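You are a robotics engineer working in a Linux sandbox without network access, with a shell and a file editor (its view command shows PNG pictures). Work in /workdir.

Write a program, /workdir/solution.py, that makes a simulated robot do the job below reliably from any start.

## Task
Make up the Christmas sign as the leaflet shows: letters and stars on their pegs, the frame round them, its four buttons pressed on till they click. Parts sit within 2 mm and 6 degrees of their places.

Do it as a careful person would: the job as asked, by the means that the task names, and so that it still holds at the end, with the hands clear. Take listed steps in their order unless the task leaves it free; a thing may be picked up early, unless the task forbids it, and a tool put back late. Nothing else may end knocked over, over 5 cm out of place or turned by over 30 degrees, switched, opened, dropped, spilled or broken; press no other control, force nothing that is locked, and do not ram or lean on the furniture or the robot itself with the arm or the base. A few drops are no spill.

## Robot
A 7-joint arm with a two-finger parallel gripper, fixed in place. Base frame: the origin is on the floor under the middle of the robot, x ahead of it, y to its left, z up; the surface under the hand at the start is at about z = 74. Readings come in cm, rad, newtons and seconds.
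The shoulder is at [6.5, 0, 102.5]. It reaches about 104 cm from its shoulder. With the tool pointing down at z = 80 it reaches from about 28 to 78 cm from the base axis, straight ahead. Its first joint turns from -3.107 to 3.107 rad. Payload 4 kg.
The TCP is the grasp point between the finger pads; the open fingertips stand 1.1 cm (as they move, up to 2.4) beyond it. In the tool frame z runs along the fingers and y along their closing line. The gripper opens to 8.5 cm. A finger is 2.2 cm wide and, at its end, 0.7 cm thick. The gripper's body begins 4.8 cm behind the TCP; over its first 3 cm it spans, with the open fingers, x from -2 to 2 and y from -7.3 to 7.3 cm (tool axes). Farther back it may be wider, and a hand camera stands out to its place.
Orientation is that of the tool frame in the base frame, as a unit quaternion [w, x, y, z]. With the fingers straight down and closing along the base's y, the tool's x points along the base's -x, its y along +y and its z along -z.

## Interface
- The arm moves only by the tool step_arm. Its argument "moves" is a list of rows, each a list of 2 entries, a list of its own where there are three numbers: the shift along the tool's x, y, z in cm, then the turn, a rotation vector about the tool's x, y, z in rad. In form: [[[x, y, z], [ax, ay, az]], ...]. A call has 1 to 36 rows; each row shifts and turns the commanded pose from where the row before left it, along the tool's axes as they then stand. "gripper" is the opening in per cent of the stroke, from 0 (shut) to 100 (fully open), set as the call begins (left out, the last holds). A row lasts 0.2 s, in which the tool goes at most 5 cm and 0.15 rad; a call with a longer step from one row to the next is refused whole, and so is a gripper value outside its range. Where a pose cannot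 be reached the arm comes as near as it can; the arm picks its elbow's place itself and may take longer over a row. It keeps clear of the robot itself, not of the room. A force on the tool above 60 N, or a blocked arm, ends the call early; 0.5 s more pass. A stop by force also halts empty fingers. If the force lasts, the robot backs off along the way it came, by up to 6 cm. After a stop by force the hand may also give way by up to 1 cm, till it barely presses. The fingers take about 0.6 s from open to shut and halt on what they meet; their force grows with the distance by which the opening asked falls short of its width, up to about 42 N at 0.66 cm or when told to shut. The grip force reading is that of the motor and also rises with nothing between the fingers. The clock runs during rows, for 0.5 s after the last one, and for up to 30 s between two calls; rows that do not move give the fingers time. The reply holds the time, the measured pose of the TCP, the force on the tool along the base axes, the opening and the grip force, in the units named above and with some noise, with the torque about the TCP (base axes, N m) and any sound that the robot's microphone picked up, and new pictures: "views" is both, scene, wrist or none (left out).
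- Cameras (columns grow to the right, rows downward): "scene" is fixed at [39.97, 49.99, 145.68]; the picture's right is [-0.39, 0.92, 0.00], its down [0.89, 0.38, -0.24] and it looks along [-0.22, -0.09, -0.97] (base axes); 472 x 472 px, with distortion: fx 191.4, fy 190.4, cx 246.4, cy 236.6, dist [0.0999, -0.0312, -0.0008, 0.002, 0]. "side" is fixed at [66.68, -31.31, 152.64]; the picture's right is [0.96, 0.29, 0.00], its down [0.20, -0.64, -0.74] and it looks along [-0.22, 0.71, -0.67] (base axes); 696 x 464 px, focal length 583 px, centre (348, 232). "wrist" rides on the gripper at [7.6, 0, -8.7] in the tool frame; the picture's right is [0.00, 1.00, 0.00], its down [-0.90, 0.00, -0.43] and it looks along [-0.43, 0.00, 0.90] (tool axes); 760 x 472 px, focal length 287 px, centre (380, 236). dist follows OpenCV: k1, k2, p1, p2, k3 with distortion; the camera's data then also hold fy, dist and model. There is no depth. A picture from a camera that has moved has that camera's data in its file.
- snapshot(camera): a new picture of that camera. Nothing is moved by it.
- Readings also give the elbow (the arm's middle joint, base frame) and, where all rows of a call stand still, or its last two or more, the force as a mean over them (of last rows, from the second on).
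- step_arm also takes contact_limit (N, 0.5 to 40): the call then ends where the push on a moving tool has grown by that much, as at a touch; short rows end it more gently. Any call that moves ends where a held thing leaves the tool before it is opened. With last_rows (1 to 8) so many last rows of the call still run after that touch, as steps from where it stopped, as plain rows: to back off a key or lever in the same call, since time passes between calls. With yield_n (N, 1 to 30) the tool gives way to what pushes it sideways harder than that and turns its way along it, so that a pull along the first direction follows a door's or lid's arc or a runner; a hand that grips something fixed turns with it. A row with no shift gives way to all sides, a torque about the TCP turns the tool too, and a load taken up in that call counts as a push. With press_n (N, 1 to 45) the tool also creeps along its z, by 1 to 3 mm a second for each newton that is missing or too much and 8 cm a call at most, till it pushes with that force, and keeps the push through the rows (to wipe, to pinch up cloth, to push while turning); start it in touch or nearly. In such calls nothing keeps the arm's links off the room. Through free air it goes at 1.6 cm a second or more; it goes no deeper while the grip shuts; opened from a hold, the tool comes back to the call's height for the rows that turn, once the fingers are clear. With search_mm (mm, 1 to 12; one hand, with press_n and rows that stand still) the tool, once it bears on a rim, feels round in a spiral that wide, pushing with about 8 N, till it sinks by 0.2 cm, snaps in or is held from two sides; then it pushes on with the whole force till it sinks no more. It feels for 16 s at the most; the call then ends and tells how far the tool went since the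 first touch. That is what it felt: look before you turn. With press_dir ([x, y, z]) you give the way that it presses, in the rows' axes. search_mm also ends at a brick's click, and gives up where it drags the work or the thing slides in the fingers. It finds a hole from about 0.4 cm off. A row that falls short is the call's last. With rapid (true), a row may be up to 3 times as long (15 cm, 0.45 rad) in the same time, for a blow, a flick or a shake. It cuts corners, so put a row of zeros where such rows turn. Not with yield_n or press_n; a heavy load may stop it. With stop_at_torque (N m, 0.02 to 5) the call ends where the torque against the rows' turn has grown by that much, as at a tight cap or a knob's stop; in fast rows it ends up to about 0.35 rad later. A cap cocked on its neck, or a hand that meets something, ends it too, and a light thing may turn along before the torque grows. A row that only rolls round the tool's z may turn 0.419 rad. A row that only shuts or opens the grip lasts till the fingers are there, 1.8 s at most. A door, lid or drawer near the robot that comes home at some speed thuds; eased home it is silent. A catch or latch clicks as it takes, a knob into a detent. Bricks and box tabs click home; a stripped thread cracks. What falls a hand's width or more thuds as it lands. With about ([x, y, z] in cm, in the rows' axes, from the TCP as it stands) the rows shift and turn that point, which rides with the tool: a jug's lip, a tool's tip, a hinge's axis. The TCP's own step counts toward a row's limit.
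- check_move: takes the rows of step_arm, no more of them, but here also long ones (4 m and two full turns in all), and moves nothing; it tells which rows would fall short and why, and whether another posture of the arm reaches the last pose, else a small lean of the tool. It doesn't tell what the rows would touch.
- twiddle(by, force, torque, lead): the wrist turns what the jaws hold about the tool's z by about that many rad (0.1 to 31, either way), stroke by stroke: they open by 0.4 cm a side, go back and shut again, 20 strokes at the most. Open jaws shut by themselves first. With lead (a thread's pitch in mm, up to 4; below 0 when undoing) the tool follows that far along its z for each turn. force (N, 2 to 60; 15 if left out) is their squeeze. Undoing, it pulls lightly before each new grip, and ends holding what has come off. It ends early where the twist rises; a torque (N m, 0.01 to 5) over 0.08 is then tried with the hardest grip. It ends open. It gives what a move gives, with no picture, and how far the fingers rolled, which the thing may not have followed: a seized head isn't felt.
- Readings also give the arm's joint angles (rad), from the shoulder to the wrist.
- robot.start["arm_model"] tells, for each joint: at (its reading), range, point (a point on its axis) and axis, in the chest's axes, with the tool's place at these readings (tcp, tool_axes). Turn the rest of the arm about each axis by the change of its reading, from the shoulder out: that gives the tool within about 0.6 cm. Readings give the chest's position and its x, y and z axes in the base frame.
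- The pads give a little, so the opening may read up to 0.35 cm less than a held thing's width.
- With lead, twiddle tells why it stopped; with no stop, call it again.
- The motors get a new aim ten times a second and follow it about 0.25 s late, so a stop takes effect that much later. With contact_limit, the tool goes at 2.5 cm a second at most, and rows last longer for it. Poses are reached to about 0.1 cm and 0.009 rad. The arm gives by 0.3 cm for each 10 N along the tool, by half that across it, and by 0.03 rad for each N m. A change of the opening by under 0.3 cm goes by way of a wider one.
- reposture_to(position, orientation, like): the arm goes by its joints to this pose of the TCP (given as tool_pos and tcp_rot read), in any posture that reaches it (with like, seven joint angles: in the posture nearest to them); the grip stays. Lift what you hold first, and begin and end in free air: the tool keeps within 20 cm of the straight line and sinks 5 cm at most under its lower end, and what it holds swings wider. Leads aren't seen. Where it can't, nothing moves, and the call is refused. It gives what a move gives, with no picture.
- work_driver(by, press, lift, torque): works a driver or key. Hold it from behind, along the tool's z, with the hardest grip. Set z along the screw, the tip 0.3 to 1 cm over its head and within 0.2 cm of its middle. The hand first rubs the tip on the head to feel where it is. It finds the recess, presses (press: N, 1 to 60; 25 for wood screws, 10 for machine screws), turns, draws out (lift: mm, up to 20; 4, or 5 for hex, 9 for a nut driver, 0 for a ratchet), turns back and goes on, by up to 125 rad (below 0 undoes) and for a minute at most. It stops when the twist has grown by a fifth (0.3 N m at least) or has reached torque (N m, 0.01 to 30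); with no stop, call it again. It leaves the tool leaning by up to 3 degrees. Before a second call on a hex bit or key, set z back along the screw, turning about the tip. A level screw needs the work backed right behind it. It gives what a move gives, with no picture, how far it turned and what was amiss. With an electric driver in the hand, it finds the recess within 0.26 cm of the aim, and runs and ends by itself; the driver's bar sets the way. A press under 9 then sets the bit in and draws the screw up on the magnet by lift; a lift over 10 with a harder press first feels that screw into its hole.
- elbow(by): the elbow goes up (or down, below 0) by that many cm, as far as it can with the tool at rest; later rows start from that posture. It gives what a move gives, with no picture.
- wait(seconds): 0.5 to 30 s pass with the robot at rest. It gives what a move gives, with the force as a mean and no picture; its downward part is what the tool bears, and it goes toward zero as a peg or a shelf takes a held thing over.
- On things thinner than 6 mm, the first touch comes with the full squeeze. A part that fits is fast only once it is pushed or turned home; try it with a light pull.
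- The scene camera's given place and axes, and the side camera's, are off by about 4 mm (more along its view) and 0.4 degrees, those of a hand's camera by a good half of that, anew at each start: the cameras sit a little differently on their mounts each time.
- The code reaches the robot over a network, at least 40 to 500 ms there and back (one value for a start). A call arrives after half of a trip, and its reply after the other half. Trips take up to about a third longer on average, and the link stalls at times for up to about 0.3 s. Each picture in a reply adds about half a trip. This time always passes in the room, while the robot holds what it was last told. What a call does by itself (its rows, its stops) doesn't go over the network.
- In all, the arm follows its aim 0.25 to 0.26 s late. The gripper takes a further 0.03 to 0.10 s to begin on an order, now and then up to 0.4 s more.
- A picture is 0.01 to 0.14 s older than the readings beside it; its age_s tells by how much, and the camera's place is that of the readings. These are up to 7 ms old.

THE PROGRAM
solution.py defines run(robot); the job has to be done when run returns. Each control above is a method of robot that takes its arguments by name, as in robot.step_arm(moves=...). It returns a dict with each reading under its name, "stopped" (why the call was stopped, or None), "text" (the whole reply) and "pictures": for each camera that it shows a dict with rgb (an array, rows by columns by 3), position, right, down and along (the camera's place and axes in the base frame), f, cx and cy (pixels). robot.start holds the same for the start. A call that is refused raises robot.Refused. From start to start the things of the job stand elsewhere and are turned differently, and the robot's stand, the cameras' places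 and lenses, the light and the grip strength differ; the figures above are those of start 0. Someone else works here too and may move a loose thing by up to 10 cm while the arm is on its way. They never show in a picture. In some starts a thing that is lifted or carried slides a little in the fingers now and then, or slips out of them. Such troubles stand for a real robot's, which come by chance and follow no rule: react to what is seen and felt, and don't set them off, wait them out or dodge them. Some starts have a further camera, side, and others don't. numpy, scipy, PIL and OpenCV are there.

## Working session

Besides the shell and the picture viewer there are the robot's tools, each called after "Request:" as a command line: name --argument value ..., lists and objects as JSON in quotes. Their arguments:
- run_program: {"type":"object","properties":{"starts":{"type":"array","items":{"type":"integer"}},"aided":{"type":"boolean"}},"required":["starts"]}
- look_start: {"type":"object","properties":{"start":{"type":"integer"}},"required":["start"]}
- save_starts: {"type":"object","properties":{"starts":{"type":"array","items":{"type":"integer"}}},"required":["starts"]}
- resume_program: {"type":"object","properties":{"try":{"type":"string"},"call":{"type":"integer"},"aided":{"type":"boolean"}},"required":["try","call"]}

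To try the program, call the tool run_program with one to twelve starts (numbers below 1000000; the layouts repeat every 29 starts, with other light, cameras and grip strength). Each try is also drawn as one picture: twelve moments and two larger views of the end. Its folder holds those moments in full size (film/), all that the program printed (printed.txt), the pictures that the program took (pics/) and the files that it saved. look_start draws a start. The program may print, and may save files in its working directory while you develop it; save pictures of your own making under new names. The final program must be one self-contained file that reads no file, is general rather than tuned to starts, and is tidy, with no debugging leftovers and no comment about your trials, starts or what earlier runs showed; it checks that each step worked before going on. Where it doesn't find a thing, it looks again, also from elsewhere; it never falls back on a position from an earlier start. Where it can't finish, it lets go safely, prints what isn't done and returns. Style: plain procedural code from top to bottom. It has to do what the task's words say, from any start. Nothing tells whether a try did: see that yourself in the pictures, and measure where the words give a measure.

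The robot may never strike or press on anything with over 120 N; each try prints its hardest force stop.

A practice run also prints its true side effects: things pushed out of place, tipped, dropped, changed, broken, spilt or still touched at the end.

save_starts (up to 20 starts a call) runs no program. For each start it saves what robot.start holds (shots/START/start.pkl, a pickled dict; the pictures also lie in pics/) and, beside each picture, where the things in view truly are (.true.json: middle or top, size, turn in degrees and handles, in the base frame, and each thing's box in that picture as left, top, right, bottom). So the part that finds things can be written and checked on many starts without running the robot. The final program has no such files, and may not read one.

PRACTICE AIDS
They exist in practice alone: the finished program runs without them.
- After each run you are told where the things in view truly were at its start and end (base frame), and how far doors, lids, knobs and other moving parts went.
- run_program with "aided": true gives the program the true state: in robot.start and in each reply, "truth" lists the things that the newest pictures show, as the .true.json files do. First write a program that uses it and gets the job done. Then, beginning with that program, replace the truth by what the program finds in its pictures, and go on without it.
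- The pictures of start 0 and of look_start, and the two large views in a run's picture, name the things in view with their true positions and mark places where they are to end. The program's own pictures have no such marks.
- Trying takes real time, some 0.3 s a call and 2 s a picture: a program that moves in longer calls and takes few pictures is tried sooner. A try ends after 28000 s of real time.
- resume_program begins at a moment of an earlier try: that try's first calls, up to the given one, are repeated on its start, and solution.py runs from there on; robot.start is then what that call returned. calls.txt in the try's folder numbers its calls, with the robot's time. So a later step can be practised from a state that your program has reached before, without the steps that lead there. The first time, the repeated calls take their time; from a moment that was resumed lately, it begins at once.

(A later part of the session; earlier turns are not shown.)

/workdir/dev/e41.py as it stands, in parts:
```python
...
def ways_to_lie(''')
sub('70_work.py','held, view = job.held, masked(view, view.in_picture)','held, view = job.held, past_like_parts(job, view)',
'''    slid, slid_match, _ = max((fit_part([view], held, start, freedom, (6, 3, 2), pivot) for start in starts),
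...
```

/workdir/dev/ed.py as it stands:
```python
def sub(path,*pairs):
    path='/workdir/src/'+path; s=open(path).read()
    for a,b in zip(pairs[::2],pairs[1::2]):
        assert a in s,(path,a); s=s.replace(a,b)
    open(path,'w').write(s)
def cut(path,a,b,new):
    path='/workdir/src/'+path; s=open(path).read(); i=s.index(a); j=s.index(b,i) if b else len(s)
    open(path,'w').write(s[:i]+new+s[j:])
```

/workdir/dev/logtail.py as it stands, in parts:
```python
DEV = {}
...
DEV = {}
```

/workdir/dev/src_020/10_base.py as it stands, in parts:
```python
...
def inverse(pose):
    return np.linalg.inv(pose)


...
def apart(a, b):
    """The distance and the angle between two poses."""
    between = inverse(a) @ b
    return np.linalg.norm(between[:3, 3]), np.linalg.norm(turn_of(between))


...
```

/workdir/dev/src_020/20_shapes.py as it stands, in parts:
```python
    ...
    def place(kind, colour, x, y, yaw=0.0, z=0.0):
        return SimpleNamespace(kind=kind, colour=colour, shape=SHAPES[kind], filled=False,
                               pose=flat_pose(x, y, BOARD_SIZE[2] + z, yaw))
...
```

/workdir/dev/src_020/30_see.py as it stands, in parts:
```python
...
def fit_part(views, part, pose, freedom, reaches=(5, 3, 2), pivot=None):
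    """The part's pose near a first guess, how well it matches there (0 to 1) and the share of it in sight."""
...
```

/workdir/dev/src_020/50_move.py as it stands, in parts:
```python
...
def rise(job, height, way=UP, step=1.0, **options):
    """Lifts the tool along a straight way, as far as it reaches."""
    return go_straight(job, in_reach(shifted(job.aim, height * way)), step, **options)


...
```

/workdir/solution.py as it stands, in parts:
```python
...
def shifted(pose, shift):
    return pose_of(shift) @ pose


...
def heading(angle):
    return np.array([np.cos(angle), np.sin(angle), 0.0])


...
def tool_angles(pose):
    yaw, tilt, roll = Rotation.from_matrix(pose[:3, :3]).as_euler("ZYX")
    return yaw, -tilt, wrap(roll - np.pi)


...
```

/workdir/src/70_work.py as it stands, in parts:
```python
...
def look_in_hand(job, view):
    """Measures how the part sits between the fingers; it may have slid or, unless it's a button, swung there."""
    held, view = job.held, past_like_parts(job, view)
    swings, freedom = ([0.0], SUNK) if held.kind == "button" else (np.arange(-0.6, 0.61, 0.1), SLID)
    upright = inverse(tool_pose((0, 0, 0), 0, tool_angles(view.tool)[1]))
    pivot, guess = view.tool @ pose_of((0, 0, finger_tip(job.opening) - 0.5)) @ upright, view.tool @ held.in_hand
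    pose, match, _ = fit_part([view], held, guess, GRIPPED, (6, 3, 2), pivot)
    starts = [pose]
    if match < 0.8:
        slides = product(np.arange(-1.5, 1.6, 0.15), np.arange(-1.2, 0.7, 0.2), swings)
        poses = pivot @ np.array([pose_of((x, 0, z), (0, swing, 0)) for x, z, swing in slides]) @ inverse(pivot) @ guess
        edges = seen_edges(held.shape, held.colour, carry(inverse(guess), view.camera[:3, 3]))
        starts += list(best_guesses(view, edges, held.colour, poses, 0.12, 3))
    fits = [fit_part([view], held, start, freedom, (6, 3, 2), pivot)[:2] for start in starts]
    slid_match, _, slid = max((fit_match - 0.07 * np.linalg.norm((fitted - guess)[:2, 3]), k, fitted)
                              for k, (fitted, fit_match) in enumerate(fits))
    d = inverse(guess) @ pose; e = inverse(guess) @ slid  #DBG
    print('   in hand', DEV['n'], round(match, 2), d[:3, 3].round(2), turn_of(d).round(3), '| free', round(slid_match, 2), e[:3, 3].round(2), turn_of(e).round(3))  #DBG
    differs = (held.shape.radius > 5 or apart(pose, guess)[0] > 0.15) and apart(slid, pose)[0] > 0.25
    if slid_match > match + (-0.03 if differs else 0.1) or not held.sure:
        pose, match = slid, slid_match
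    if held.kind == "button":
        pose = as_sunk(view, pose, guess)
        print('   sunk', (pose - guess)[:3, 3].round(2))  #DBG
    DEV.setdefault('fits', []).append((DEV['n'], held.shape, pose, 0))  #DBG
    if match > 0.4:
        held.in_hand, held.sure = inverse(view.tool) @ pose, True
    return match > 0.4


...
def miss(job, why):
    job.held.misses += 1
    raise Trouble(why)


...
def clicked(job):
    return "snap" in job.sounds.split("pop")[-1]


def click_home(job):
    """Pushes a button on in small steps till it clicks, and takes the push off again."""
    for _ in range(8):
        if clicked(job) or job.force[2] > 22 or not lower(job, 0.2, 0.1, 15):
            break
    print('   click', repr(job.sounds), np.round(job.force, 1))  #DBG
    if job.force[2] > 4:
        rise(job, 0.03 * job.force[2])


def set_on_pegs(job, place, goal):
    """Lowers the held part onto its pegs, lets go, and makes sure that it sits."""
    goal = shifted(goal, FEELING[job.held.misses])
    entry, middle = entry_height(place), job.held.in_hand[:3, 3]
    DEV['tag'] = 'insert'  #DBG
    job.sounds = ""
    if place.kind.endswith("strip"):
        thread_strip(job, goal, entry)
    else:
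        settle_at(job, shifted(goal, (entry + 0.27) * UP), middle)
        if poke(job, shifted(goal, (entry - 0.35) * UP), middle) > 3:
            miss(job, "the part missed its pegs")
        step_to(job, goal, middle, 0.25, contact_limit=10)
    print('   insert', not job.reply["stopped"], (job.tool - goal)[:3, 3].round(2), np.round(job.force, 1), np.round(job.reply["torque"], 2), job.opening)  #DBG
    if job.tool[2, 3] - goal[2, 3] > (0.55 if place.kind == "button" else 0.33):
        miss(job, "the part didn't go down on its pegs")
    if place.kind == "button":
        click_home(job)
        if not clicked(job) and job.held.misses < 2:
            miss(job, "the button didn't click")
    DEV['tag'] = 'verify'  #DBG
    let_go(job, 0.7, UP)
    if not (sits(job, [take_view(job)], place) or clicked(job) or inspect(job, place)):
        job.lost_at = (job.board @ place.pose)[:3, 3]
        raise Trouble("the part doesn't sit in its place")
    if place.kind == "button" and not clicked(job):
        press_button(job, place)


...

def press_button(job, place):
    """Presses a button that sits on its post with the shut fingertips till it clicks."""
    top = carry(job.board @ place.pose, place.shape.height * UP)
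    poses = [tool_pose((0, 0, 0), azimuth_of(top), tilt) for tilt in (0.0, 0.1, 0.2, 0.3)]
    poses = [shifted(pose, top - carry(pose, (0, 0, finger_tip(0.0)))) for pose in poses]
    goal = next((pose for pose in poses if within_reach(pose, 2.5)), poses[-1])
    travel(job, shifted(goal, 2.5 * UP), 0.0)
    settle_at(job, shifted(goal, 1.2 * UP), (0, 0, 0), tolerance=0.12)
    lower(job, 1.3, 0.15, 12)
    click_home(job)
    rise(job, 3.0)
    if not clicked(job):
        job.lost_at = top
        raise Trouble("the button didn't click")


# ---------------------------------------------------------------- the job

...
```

```bash
cd /workdir/dev; cat sliptail.py; cat > e43.py <<'E'
from ed import *
sub('70_work.py','''    fits = [fit_part([view], held, start, freedom, (6, 3, 2), pivot)[:2] for start in starts]
    slid_match, _, slid = max((fit_match - 0.07 * np.linalg.norm((fitted - guess)[:2, 3]), k, fitted)
                              for k, (fitted, fit_match) in enumerate(fits))
''','''    fits = [fit_part([view], held, start, freedom, (6, 3, 2), pivot) for start in starts]
    ratings = [fit[1] - 0.07 * np.linalg.norm((fit[0] - guess)[:2, 3]) for fit in fits]    # sideways slides are rare
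    slid, slid_match = fits[np.argmax(ratings)][0], max(ratings)
''','''    if match > 0.4:
        held.in_hand, held.sure = inverse(view.tool) @ pose, True
    return match > 0.4
''','''    if match < 0.4 or (held.kind == "button" and apart(pose, guess)[0] > 0.5):
        return False
    held.in_hand, held.sure = inverse(view.tool) @ pose, True
    return True
''','''    """Measures how the part sits between the fingers; it may have slid or, unless it's a button, swung there."""
''','''    """Measures how the part sits between the fingers, and tells whether that worked.

    It may have slid there or, unless it's a button, swung.
    """
''','''        if not clicked(job) and job.held.misses < 2:
            miss(job, "the button didn't click")
''','','''    if job.force[2] > 4:
        rise(job, 0.03 * job.force[2])
''','''    if job.force[2] > 4:
        rise(job, 0.03 * job.force[2])
    if not clicked(job):
        miss(job, "the button didn't click")
''','''    if place.kind == "button" and not clicked(job):
        press_button(job, place)
''','')
cut('70_work.py','def press_button(','# ---------------------------------------------------------------- the job','')
E
PYTHONPATH=.:$PYTHONPATH python3 e43.py; grep -n press_button ../src/*; sed -n '/^def as_sunk/,/^def let_go/p;/^def clicked/,/^ATTEMPTS/p' ../src/70_work.py | grep -v '#DBG'; python3 t28.py short,long,star,H,O,button | grep -v '^ '
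```

```text
_send, _pick_up = send, pick_up
def pick_up(job, plan):
    _pick_up(job, plan)
    if 'rng' not in DEV: DEV['rng'] = np.random.default_rng(int(abs(job.robot.start['tool_pos'][0]) * 1000) + SEED)
    key = sum(p.filled for p in job.places)
    if key != DEV.get('slipped_at'):
        DEV['slipped_at'] = key
        DEV['slip'] = DEV['rng'].random() < CHANCE.get(plan.part.kind, 0.25)
def send(job, poses, rest=0, opening=None, picture=False, **options):
    poses = list(poses)
    if DEV.get('slip') and job.held is not None and picture and len(poses) > 6:
        DEV['slip'] = False
        k = int(DEV['rng'].integers(1, len(poses) - 2))
        _send(job, poses[:k])
        held, job.held = job.held, None
        at = carry(inverse(job.board) @ job.tool, held.in_hand[:3, 3])
        print('SLIP', DEV['n'], held.kind, at.round(1))
        _send(job, poses[k:k + 4], opening=job.opening + 0.9)
        job.held = held
        _send(job, [], rest=2, opening=0.0)
        poses = poses[k + 4:]
    return _send(job, poses, rest, opening, picture, **options)
SEED = 0
CHANCE = {'long strip': 0.45, 'short strip': 0.45, 'button': 0.3}
def as_sunk(view, pose, guess):
    """A button's outline doesn't tell how far off it is. Along the line of sight, this gives the pose that is
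    most nearly straight under or over the guess."""
    middle, spread = 0.8 * UP, np.array([0.05, 0.05, 0.3])
    sight = unit((carry(pose, middle) - view.camera[:3, 3]) / spread)
    offset = (carry(pose, middle) - carry(guess, middle)) / spread
    return shifted(pose, -(offset @ sight) * sight * spread)


def look_in_hand(job, view):
    """Measures how the part sits between the fingers, and tells whether that worked.

    It may have slid there or, unless it's a button, swung.
    """
    held, view = job.held, past_like_parts(job, view)
    swings, freedom = ([0.0], SUNK) if held.kind == "button" else (np.arange(-0.6, 0.61, 0.1), SLID)
    upright = inverse(tool_pose((0, 0, 0), 0, tool_angles(view.tool)[1]))
    pivot, guess = view.tool @ pose_of((0, 0, finger_tip(job.opening) - 0.5)) @ upright, view.tool @ held.in_hand
    pose, match, _ = fit_part([view], held, guess, GRIPPED, (6, 3, 2), pivot)
    starts = [pose]
    if match < 0.8:
        slides = product(np.arange(-1.5, 1.6, 0.15), np.arange(-1.2, 0.7, 0.2), swings)
        poses = pivot @ np.array([pose_of((x, 0, z), (0, swing, 0)) for x, z, swing in slides]) @ inverse(pivot) @ guess
        edges = seen_edges(held.shape, held.colour, carry(inverse(guess), view.camera[:3, 3]))
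        starts += list(best_guesses(view, edges, held.colour, poses, 0.12, 3))
    fits = [fit_part([view], held, start, freedom, (6, 3, 2), pivot) for start in starts]
    ratings = [fit[1] - 0.07 * np.linalg.norm((fit[0] - guess)[:2, 3]) for fit in fits]    # sideways slides are rare
    slid, slid_match = fits[np.argmax(ratings)][0], max(ratings)
    differs = (held.shape.radius > 5 or apart(pose, guess)[0] > 0.15) and apart(slid, pose)[0] > 0.25
    if slid_match > match + (-0.03 if differs else 0.1) or not held.sure:
        pose, match = slid, slid_match
    if held.kind == "button":
        pose = as_sunk(view, pose, guess)
    if match < 0.4 or (held.kind == "button" and apart(pose, guess)[0] > 0.5):
        return False
    held.in_hand, held.sure = inverse(view.tool) @ pose, True
    return True


def let_go(job, play, way):
def clicked(job):
    return "snap" in job.sounds.split("pop")[-1]


def click_home(job):
    """Pushes a button on in small steps till it clicks, and takes the push off again."""
    for _ in range(8):
        if clicked(job) or job.force[2] > 22 or not lower(job, 0.2, 0.1, 15):
            break
    if job.force[2] > 4:
        rise(job, 0.03 * job.force[2])
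    if not clicked(job):
        miss(job, "the button didn't click")


def set_on_pegs(job, place, goal):
    """Lowers the held part onto its pegs, lets go, and makes sure that it sits."""
    goal = shifted(goal, FEELING[job.held.misses])
    entry, middle = entry_height(place), job.held.in_hand[:3, 3]
    job.sounds = ""
    if place.kind.endswith("strip"):
        thread_strip(job, goal, entry)
    else:
        settle_at(job, shifted(goal, (entry + 0.27) * UP), middle)
        if poke(job, shifted(goal, (entry - 0.35) * UP), middle) > 3:
            miss(job, "the part missed its pegs")
        step_to(job, goal, middle, 0.25, contact_limit=10)
    if job.tool[2, 3] - goal[2, 3] > (0.55 if place.kind == "button" else 0.33):
        miss(job, "the part didn't go down on its pegs")
    if place.kind == "button":
        click_home(job)
    let_go(job, 0.7, UP)
    if not (sits(job, [take_view(job)], place) or clicked(job) or inspect(job, place)):
        job.lost_at = (job.board @ place.pose)[:3, 3]
        raise Trouble("the part doesn't sit in its place")


def sits(job, views, place):
    """Whether the pictures show the part seated in its place."""
    seat = job.board @ place.pose
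    pose, match, _ = fit_part(views, place, seat, SEATED, (6, 3, 2))
    return match > 0.55 and np.abs(carry(pose, place.shape.face) - carry(seat, place.shape.face)).max() < 0.4


def inspect(job, place):
    """Takes a second look at a place, from two sides."""
    views = close_views(job, (job.board @ place.pose)[:3, 3], place.shape.radius)
    check_board(job, views)
    return sits(job, views, place)


# ---------------------------------------------------------------- the job

ATTEMPTS = 20
short (0, 0, 0) 58 ok 1.00 x [0.01 0.02 0.04] bad 0 z [-0.6  -0.04 -0.01  0.01  0.04]
long (0, 0, 0) 66 ok 1.00 x [0.02 0.03 1.19] bad 1 z [-0.2  -0.08 -0.02  0.02  0.09]
star (0, 0, 0) 33 ok 1.00 x [0.02 0.06 0.16] bad 1 z [-0.03 -0.02 -0.01 -0.    0.01]
H (0, 0, 0) 53 ok 1.00 x [0.04 0.1  0.27] bad 1 z [-1.11 -0.28 -0.02  0.01  0.02]
O (0, 0, 0) 51 ok 1.00 x [0.03 0.06 0.2 ] bad 1 z [-0.12 -0.06 -0.04 -0.01  0.41]
button (0, 0, 0) 67 ok 1.00 x [0.   0.01 0.02] bad 0 z [-0.17 -0.04  0.01  0.08  0.23]
```

```bash
cd /workdir; cat > dev/btntail.py <<'E'

_pick_up = pick_up
def pick_up(job, plan):
    _pick_up(job, plan)
    key = sum(p.filled for p in job.places)
    if plan.part.kind == "button" and key != DEV.get('spoilt_at'):
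        DEV['spoilt_at'] = key
        off = (0.2, -0.17, 0.45, -0.28)[(key + int(abs(job.robot.start['tool_pos'][0]) * 100)) % 4]
        way = job.tool[:3, :3].T @ heading(tool_angles(job.tool)[0])
        job.held.in_hand = shifted(job.held.in_hand, off * way)
        print('SPOILT', DEV['n'], off)
E
cat src/*.py dev/btntail.py dev/logtail.py > solution.py
```

```text
(no output)
```

Request:
run_program --starts '[71,59]'

```text
start 71: the program ran to its end; ended at 1742 s after 520 calls; force stops 0; side effects: none; picture: runs/021_start71/film.png
truly, at the start (base frame, cm): gingham peg board middle [56.2, 44.6, 75.9], turned -43.0 degrees; thick red h middle [66.8, 21.0, 74.6], turned -40.0 degrees; thick red o middle [36.4, 65.3, 74.6], turned -84.0 degrees; thick green h middle [30.2, 59.7, 74.6], turned -64.0 degrees; thick green o middle [60.5, 15.4, 74.6], turned -44.0 degrees; thick white h middle [39.0, 74.2, 74.6], turned -37.0 degrees; thick white o middle [74.6, 26.9, 74.6], turned 28.0 degrees; thick star middle [32.5, 76.9, 74.6], turned -50.0 degrees; thick star middle [83.3, 38.9, 74.6], turned -14.0 degrees; long frame strip middle [42.4, 30.4, 74.6], turned -45.0 degrees; short frame strip middle [37.1, 52.6, 74.6], turned 58.0 degrees; long frame strip middle [47.5, 34.0, 74.6], turned -46.0 degrees; short frame strip middle [68.5, 31.4, 74.6], turned 40.0 degrees; corner button middle [20.0, 53.1, 74.7], turned -156.0 degrees; corner button middle [41.4, 26.3, 74.7], turned 52.0 degrees; corner button middle [27.6, 40.0, 74.7], turned 31.0 degrees
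truly, at the end (base frame, cm): gingham peg board middle [53.5, 45.7, 75.9], turned -43.0 degrees; thick red h middle [49.6, 54.1, 76.4], turned 138.0 degrees; thick red o middle [53.3, 50.7, 76.4], turned -43.0 degrees; thick green h middle [58.5, 46.0, 76.4], turned 137.0 degrees; thick green o middle [62.1, 42.6, 76.4], turned 137.0 degrees; thick white h middle [49.2, 44.7, 76.4], turned -42.0 degrees; thick white o middle [52.8, 41.3, 76.4], turned -43.0 degrees; thick star middle [44.9, 48.8, 76.4], turned -115.0 degrees; thick star middle [57.6, 37.0, 76.4], turned -115.0 degrees; long frame strip middle [47.6, 39.4, 76.4], turned -43.0 degrees; short frame strip middle [63.1, 36.8, 76.4], turned 47.0 degrees; long frame strip middle [59.3, 52.0, 76.4], turned 137.0 degrees; short frame strip middle [43.9, 54.5, 76.4], turned 47.0 degrees; corner button middle [20.0, 53.1, 74.7], turned -156.0 degrees; corner button middle [60.5, 15.6, 74.7], turned 62.0 degrees; corner button middle [49.7, 60.9, 77.8], turned -110.0 degrees
Not done: red button, red button, red button
real 2065 cpu 176

start 59: the program ran to its end; ended at 970 s after 427 calls; force stops 0; side effects: none; picture: runs/021_start59/film.png
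truly, at the start (base frame, cm): gingham peg board middle [49.3, 49.4, 75.9], turned -45.0 degrees; thick red h middle [62.5, 28.4, 74.6], turned -33.0 degrees; thick red o middle [20.6, 52.9, 74.6], turned 72.0 degrees; thick green h middle [23.8, 68.6, 74.6], turned -86.0 degrees; thick green o middle [53.3, 24.3, 74.6], turned -59.0 degrees; thick white h middle [32.1, 81.3, 74.6], turned 41.0 degrees; thick white o middle [67.4, 35.2, 74.6], turned -45.0 degrees; thick star middle [43.2, 78.8, 74.6], turned 119.0 degrees; thick star middle [76.4, 40.3, 74.6], turned -144.0 degrees; long frame strip middle [35.4, 37.5, 74.6], turned -45.0 degrees; short frame strip middle [32.3, 62.0, 74.6], turned 31.0 degrees; long frame strip middle [37.9, 40.2, 74.6], turned -45.0 degrees; short frame strip middle [65.4, 40.2, 74.6], turned 46.0 degrees; corner button middle [14.3, 56.8, 74.7], turned 25.0 degrees; corner button middle [48.5, 21.1, 74.7], turned 146.0 degrees; corner button middle [15.6, 61.4, 74.7], turned 50.0 degrees
truly, at the end (base frame, cm): gingham peg board middle [48.8, 49.0, 75.9], turned -44.0 degrees; thick red h middle [45.2, 57.5, 76.4], turned -44.0 degrees; thick red o middle [48.8, 54.1, 76.4], turned 136.0 degrees; thick green h middle [53.9, 49.2, 76.4], turned -44.0 degrees; thick green o middle [57.5, 45.8, 76.4], turned 136.0 degrees; thick white h middle [44.6, 48.1, 76.4], turned 137.0 degrees; thick white o middle [48.1, 44.7, 76.4], turned 137.0 degrees; thick star middle [39.8, 52.4, 76.4], turned 100.0 degrees; thick star middle [52.8, 40.6, 76.4], turned -44.0 degrees; long frame strip middle [42.9, 42.8, 76.4], turned 136.0 degrees; short frame strip middle [39.3, 58.1, 76.4], turned 46.0 degrees; long frame strip middle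 [54.8, 55.3, 76.4], turned -44.0 degrees; short frame strip middle [58.3, 40.0, 76.4], turned 46.0 degrees; corner button middle [52.4, 33.8, 77.8], turned 2.0 degrees; corner button middle [64.2, 46.3, 77.8], turned -76.0 degrees; corner button middle [45.2, 64.3, 77.8], turned -98.0 degrees
The sign is made up.
real 2082 cpu 66
```

```bash
cd /workdir; dev/log.sh 021_start71 | cut -c1-140 | head -120; grep -n '^   board \[' runs/021_start71/dbg.txt
```

```text
== 021_start71
brown long strip t 347.5 cost 2.6 0.0 grip [-5.7  0.   2.9] [ 3.14 -0.3   0.  ] [ 1.6  1.3
   verify 139 0.6 [-0.12  0.14  0.14] [-0.013 -0.01   0.006]
brown short strip t 467.3 cost 4.3 4.0 grip [0.8 0.  2.7] [ 0. -0.  0.] [ 0.8  1.1 -0.4  0.8  0.4  1.3 -0.3]
red button t 501.2 cost 1.1 0.0 grip [0.2 0.6 3. ] [ 1.18 -0.3   0.  ] [ 0.5  1.2 -0.4  0.
SPOILT 198 -0.17
red button t 540.8 cost 1.3 0.0 grip [0.  0.6 3. ] [ 1.57 -0.3   0.  ] [ 0.8  1.2 -0.1  0.
SPOILT 213 0.45
   in hand 214 0.2 [ 0.01 -0.42  0.02] [ 0.    -0.     0.003] | free 0.17 [ 0.01 -0.39  0.06] [ 0.    -0.     0.003]
   put down 214 0.0 [29.  50.  76.9] [ 1.21 -0.3   0.  ]
   found 221 False [28.87 49.46 73.96] 0.0 1.0
red button t 592.8 cost 1.2 0.0 grip [0.4 0.4 3. ] [ 0.79 -0.3   0.  ] [ 2.2  0.8  1.   1.
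   in hand 229 0.2 [ 0.03 -0.    0.  ] [-0.    -0.     0.002] | free 0.2 [0.04 0.01 0.02] [-0.    -0.     0.002]
   put down 229 0.1 [60.9 15.8 76.9] [ 0.54 -0.3   0.  ]
   found 237 False [60.6  15.6  73.96] 0.0 1.0
red button t 653.5 cost 1.2 0.0 grip [0.6 0.2 3. ] [ 0.39 -0.3   0.  ] [ 1.3  0.9  1.1  1.
   in hand 245 0.2 [-0.03 -0.03  0.01] [-0.     0.     0.004] | free 0.2 [-0.02 -0.03  0.01] [-0. -0. -0.]
   put down 245 0.1 [61.2 15.6 76.9] [ 0.14 -0.3   0.  ]
   found 252 False [60.54 15.57 73.96] 0.0 1.0
red button t 714.2 cost 1.2 0.0 grip [0.6 0.2 3. ] [ 0.39 -0.3   0.  ] [-0.6  0.8 -0.9  1.
   in hand 260 0.2 [ 0.01 -0.01 -0.  ] [-0.    -0.     0.001] | free 0.2 [ 0.03 -0.01  0.01] [-0.    -0.     0.001]
   put down 260 0.1 [61.1 15.6 77. ] [ 0.14 -0.3   0.  ]
   found 268 False [60.51 15.5  73.96] 0.0 1.0
red button t 775.8 cost 1.2 0.0 grip [0.6 0.2 3. ] [ 0.39 -0.3   0.  ] [-0.6  0.8 -0.8  1.
   in hand 278 0.2 [ 0.04  0.01 -0.  ] [ 0.    -0.     0.015] | free 0.2 [ 0.03  0.01 -0.01] [ 0.    -0.     0.015]
   put down 278 0.1 [61.  15.6 77. ] [ 0.14 -0.3   0.  ]
   found 286 False [60.51 15.58 73.96] 0.0 1.0
red button t 840.5 cost 1.2 0.0 grip [0.6 0.  3. ] [ 0.  -0.3  0. ] [-0.6  0.8 -0.8  1.8  
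   in hand 294 0.2 [ 0.01 -0.03 -0.  ] [-0.    0.    0.01] | free 0.2 [-0.05 -0.03 -0.06] [-0.    0.    0.01]
   put down 294 0.1 [61.  15.6 77. ] [ 0.28 -0.3   0.  ]
   found 302 False [60.46 15.59 73.96] 0.0 1.0
red button t 902.8 cost 1.2 0.0 grip [0.6 0.  3. ] [ 0.  -0.3  0. ] [-0.7  0.9 -0.9  1.8  
   in hand 310 0.2 [ 0.01 -0.03 -0.  ] [-0.     0.     0.012] | free 0.2 [ 0.02 -0.02  0.  ] [-0.     0.     0.012]
   put down 310 0.1 [61.1 15.7 76.8] [ 0.28 -0.3   0.  ]
   found 318 False [60.54 15.48 73.96] 0.0 1.0
red button t 963.9 cost 1.2 0.0 grip [0.6 0.2 3. ] [ 0.39 -0.3   0.  ] [-0.6  0.8 -0.8  1.
   in hand 326 0.2 [ 0.01 -0.01  0.  ] [-0.    -0.     0.007] | free 0.19 [0.09 0.02 0.08] [-0.    -0.     0.007]
   put down 326 0.1 [61.  15.6 76.9] [ 0.14 -0.3   0.  ]
   found 334 False [60.41 15.5  73.96] 0.0 1.0
red button t 1025.7 cost 1.2 0.0 grip [0.6 0.2 3. ] [ 0.39 -0.3   0.  ] [-0.7  0.9 -0.9  1
   in hand 342 0.2 [ 0.01 -0.01  0.  ] [-0.    -0.     0.008] | free 0.2 [0.04 0.   0.02] [-0.    -0.     0.008]
   put down 342 0.1 [61.  15.5 76.9] [ 0.14 -0.3   0.  ]
   found 350 False [60.49 15.5  73.96] 0.0 1.0
red button t 1087.1 cost 1.2 0.0 grip [0.6 0.2 3. ] [ 0.39 -0.3   0.  ] [-0.7  0.9 -0.9  1
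   in hand 358 0.2 [-0.02 -0.01  0.  ] [-0.    -0.     0.004] | free 0.2 [-0.03 -0.02 -0.  ] [0. 0. 0.]
   put down 358 0.1 [61.  15.6 77. ] [ 0.14 -0.3   0.  ]
   found 366 False [60.41 15.51 73.96] 0.0 1.0
red button t 1148.8 cost 1.2 0.0 grip [0.6 0.  3. ] [ 0.  -0.3  0. ] [-0.6  0.8 -0.9  1.8 
   in hand 374 0.2 [ 0.03 -0.02  0.  ] [-0.     0.     0.009] | free 0.2 [-0.03 -0.02 -0.05] [-0.  0. -0.]
   put down 374 0.1 [61.  15.6 77. ] [ 0.28 -0.3   0.  ]
   found 381 False [60.6  15.43 73.96] 0.0 1.0
red button t 1207.0 cost 1.2 0.0 grip [0.6 0.  3. ] [ 0.  -0.3  0. ] [ 1.3  0.8  1.   1.8 
   in hand 389 0.2 [-0.05 -0.06  0.  ] [-0.     0.     0.009] | free 0.26 [-0.92 -0.04 -0.82] [ 0. -0.  0.]
   put down 389 0.1 [61.1 15.7 77.3] [ 0.28 -0.3   0.  ]
   found 396 False [60.46 15.43 73.96] 0.0 1.0
red button t 1265.8 cost 1.2 0.0 grip [0.6 0.  3. ] [ 0.  -0.3  0. ] [-0.7  0.9 -1.   1.8 
   in hand 404 0.2 [-0.02 -0.    0.01] [-0.     0.     0.003] | free 0.2 [0.01 0.   0.02] [0. 0. 0.]
   put down 404 0.1 [61.  15.6 76.9] [ 0.28 -0.3   0.  ]
   found 412 False [60.44 15.57 73.96] 0.0 1.0
red button t 1329.3 cost 1.2 0.0 grip [0.6 0.  3. ] [ 0.  -0.3  0. ] [-0.7  0.9 -1.   1.8 
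   in hand 420 0.2 [ 0.01 -0.01 -0.  ] [-0.     0.     0.004] | free 0.2 [ 0.01 -0.01  0.  ] [-0.     0.     0.004]
   put down 420 0.1 [61.  15.6 77. ] [ 0.28 -0.3   0.  ]
   found 428 False [60.4  15.49 73.96] 0.0 1.0
red button t 1391.0 cost 1.2 0.0 grip [0.6 0.2 3. ] [ 0.39 -0.3   0.  ] [-0.6  0.8 -0.9  1
   in hand 436 0.2 [ 0.03  0.   -0.  ] [-0.     0.     0.007] | free 0.2 [-0.03 -0.02 -0.06] [-0.     0.     0.007]
   put down 436 0.1 [61.1 15.6 77.1] [ 0.14 -0.3   0.  ]
   found 444 False [60.43 15.6  73.96] 0.0 1.0
red button t 1452.5 cost 1.2 0.0 grip [0.6 0.  3. ] [ 0.  -0.3  0. ] [-0.7  0.9 -1.   1.8 
   in hand 452 0.2 [-0.04 -0.01  0.  ] [-0.     0.    -0.002] | free 0.31 [-0.17  0.02 -0.11] [ 0. -0.  0.]
   put down 452 0.1 [61.  15.6 77. ] [ 0.28 -0.3   0.  ]
   found 460 False [60.4  15.56 73.96] 0.0 1.0
red button t 1513.5 cost 1.2 0.0 grip [0.6 0.  3. ] [ 0.  -0.3  0. ] [-0.6  0.8 -0.9  1.8 
   in hand 468 0.2 [ 0.05 -0.   -0.  ] [-0.     0.     0.002] | free 0.2 [-0.04 -0.   -0.09] [-0.     0.     0.002]
   put down 468 0.1 [61.  15.6 77.1] [ 0.28 -0.3   0.  ]
   found 475 False [60.67 15.35 73.96] 0.0 1.0
red button t 1571.6 cost 1.2 0.0 grip [0.6 0.  3. ] [ 0.  -0.3  0. ] [ 1.2  0.8  0.9  1.8 
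   in hand 483 0.32 [ 0.02 -0.02 -0.  ] [-0.     0.     0.006] | free 0.32 [ 0.03 -0.03  0.01] [-0.     0.     0.006]
   put down 483 0.1 [61.1 15.6 77. ] [ 0.28 -0.3   0.  ]
   found 490 False [60.38 15.69 73.96] 0.0 1.0
red button t 1629.5 cost 1.2 0.0 grip [0.6 0.2 3. ] [ 0.39 -0.3   0.  ] [-0.6  0.8 -0.9  1
   in hand 498 0.2 [ 0.03  0.01 -0.  ] [-0.   -0.    0.01] | free 0.2 [0.03 0.01 0.  ] [-0.   -0.    0.01]
   put down 498 0.1 [61.1 15.6 76.8] [ 0.14 -0.3   0.  ]
   found 506 False [60.6  15.55 73.96] 0.0 1.0
red button t 1691.2 cost 1.2 0.0 grip [0.6 0.2 3. ] [ 0.39 -0.3   0.  ] [-0.7  0.9 -0.9  1
   in hand 514 0.2 [ 0.04 -0.01 -0.  ] [-0.    -0.     0.002] | free 0.2 [ 0.   -0.03 -0.05] [-0.    -0.     0.002]
   put down 514 0.1 [61.1 15.6 76.9] [ 0.14 -0.3   0.  ]
The red button could not be mounted.
Not done: red button, red button, red button
7:   board [56.1  44.47 74.  ] -43.4
10:   board [53.22 45.47 74.  ] -43.1
```

```bash
cd /workdir; awk '/red button t/{p=1} p' runs/021_start59/dbg.txt | grep -e SPOILT -e sunk -e '^red' -e click -e 'put down' -e insert | cut -c1-100
```

```text
red button t 512.3 cost 1.2 0.0 grip [0.  0.6 3. ] [ 1.57 -0.3   0.  ] [ 0.7  1.1  0.   0.9 -0.   1.
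SPOILT 214 -0.17
   sunk [-0.01 -0.    0.07]
   insert True [-0.03  0.05  0.09] [-1.3  2.7  1.1] [ 0.06  0.05 -0.01] 1.56
   click 'snap' [-0.8  1.3  2.6]
red button t 551.3 cost 1.0 0.0 grip [ 0.2 -0.2  2.9] [-0.79 -0.15  0.  ] [ 0.9  1.2  0.   0.5 -0.3 
SPOILT 230 0.45
   sunk [-0.01  0.01  0.43]
red button: the part missed its pegs
   sunk [-0.02  0.    0.06]
   insert True [0.08 0.11 0.64] [-2.1 -3.4  8.4] [-0.02  0.06  0.02] 1.56
red button: the part didn't go down on its pegs
   sunk [-0.   -0.01  0.  ]
   sunk [-0.01  0.   -0.  ]
red button: the part missed its pegs
   sunk [ 0.   -0.   -0.01]
red button: the part missed its pegs
   sunk [-0.    0.    0.01]
red button: the part missed its pegs
   sunk [-0.    0.01  0.21]
   insert True [0.08 0.04 0.65] [-1.2 -3.1  8.5] [-0.05  0.02  0.01] 1.56
red button: the part didn't go down on its pegs
   put down 268 0.6 [20.5 52.6 76.6] [ 1.51 -0.15  0.  ]
red button t 685.1 cost 0.8 0.0 grip [0.3 0.1 2.9] [ 0.39 -0.15  0.  ] [ 2.4  0.9  1.2  1.9 -0.7  0.
   sunk [ 0.    0.   -0.02]
   insert True [0.   0.06 0.07] [-0.7 -0.7  1.7] [-0.02  0.    0.  ] 1.55
   click 'snap' [-1.9 -1.   2.1]
red button t 726.9 cost 0.1 0.0 grip [0.  0.  2.8] [ 1.18 -0.    0.  ] [ 0.7  1.4 -0.1  0.2  0.2  1.
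SPOILT 299 -0.28
   sunk [ 0.02 -0.   -0.34]
   insert True [0.01 0.09 0.52] [-0.1 -0.6  7.2] [-0.02  0.03 -0.01] 1.59
   click '' [ 3.1 -0.9 18.5]
red button: the button didn't click
   sunk [ 0.   -0.01  0.06]
   sunk [ 0.   -0.01 -0.01]
   insert True [-0.08 -0.03 -0.  ] [2.4 0.7 1.5] [-0.04 -0.06  0.04] 1.56
   click '' [-2.7 -7.3 21.2]
red button: the button didn't click
   sunk [-0.02  0.02  0.33]
   insert True [-0.04  0.12  0.05] [-2.4 -1.6  3.1] [-0.02  0.09  0.01] 1.56
   click '' [-3.9 -5.5 22.2]
red button: the button didn't click
   sunk [-0.  0.  0.]
   insert True [ 0.06 -0.02  0.11] [ 0.7  0.4 -0. ] [-0.01 -0.01 -0.04] 1.56
   click '' [-2.4 -6.  21.5]
red button: the button didn't click
   sunk [ 0. -0.  0.]
   insert True [-0.01 -0.13  0.03] [-0.1  0.3  0.2] [0.   0.01 0.02] 1.56
   click '' [-3.5 -8.  23.6]
red button: the button didn't click
   sunk [-0.    0.    0.01]
   insert True [-0.08  0.01 -0.03] [-0.9  1.9  1.1] [0.04 0.02 0.  ] 1.56
   click '' [-4.3 -7.1 24.8]
red button: the button didn't click
   put down 390 0.0 [20.6 53.3 76.6] [1.41 0.   0.  ]
red button t 901.3 cost 0.1 0.0 grip [0.  0.  2.8] [ 1.18 -0.    0.  ] [ 1.8  0.6  0.1  1.9  0.7  0.
   sunk [ 0.   -0.01  0.01]
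   insert True [0.02 0.03 0.03] [0.8 0.8 2.4] [0.03 0.   0.02] 1.57
   click 'snap' [0.8 0.8 2.4]
red button t 926.5 cost 0.0 0.0 grip [0.  0.  2.8] [ 1.57 -0.    0.  ] [ 0.9  0.9 -0.3  1.3  0.3  1.
SPOILT 414 0.2
   sunk [ 0.   -0.01  0.27]
   insert True [-0.07  0.03  0.28] [-1.4  1.8  5.8] [-0.03  0.03 -0.01] 1.6
   click 'snap' [-1.4  1.8  5.8]
```

```bash
cd /workdir && ls && cat build.sh && wc -l src/*.py && ls runs | tail -30
```

```text
build.sh
dev
pics
runs
shots
solution.py
src
start0
#!/bin/bash
cd /workdir
if [ "$1" = final ]; then cat src/*.py | grep -v '#DBG' > solution.py; else cat src/*.py dev/logtail.py > solution.py; fi
python3 -c "import ast;ast.parse(open('solution.py').read())"; wc -l solution.py
  169 src/10_base.py
  184 src/20_shapes.py
  233 src/30_see.py
  281 src/40_find.py
  182 src/45_plan.py
  256 src/50_move.py
  171 src/60_survey.py
  424 src/70_work.py
 1900 total
014_start24
014_start25
014_start26
014_start27
014_start28
015_start21
015_start23
015_start26
015_start27
016_start26
017_start29
017_start30
017_start31
017_start32
017_start34
017_start36
018_start39
018_start41
018_start42
018_start43
018_start44
018_start49
019_start42
019_start43
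020_start41
020_start42
020_start49
020_start72
021_start59
021_start71
```

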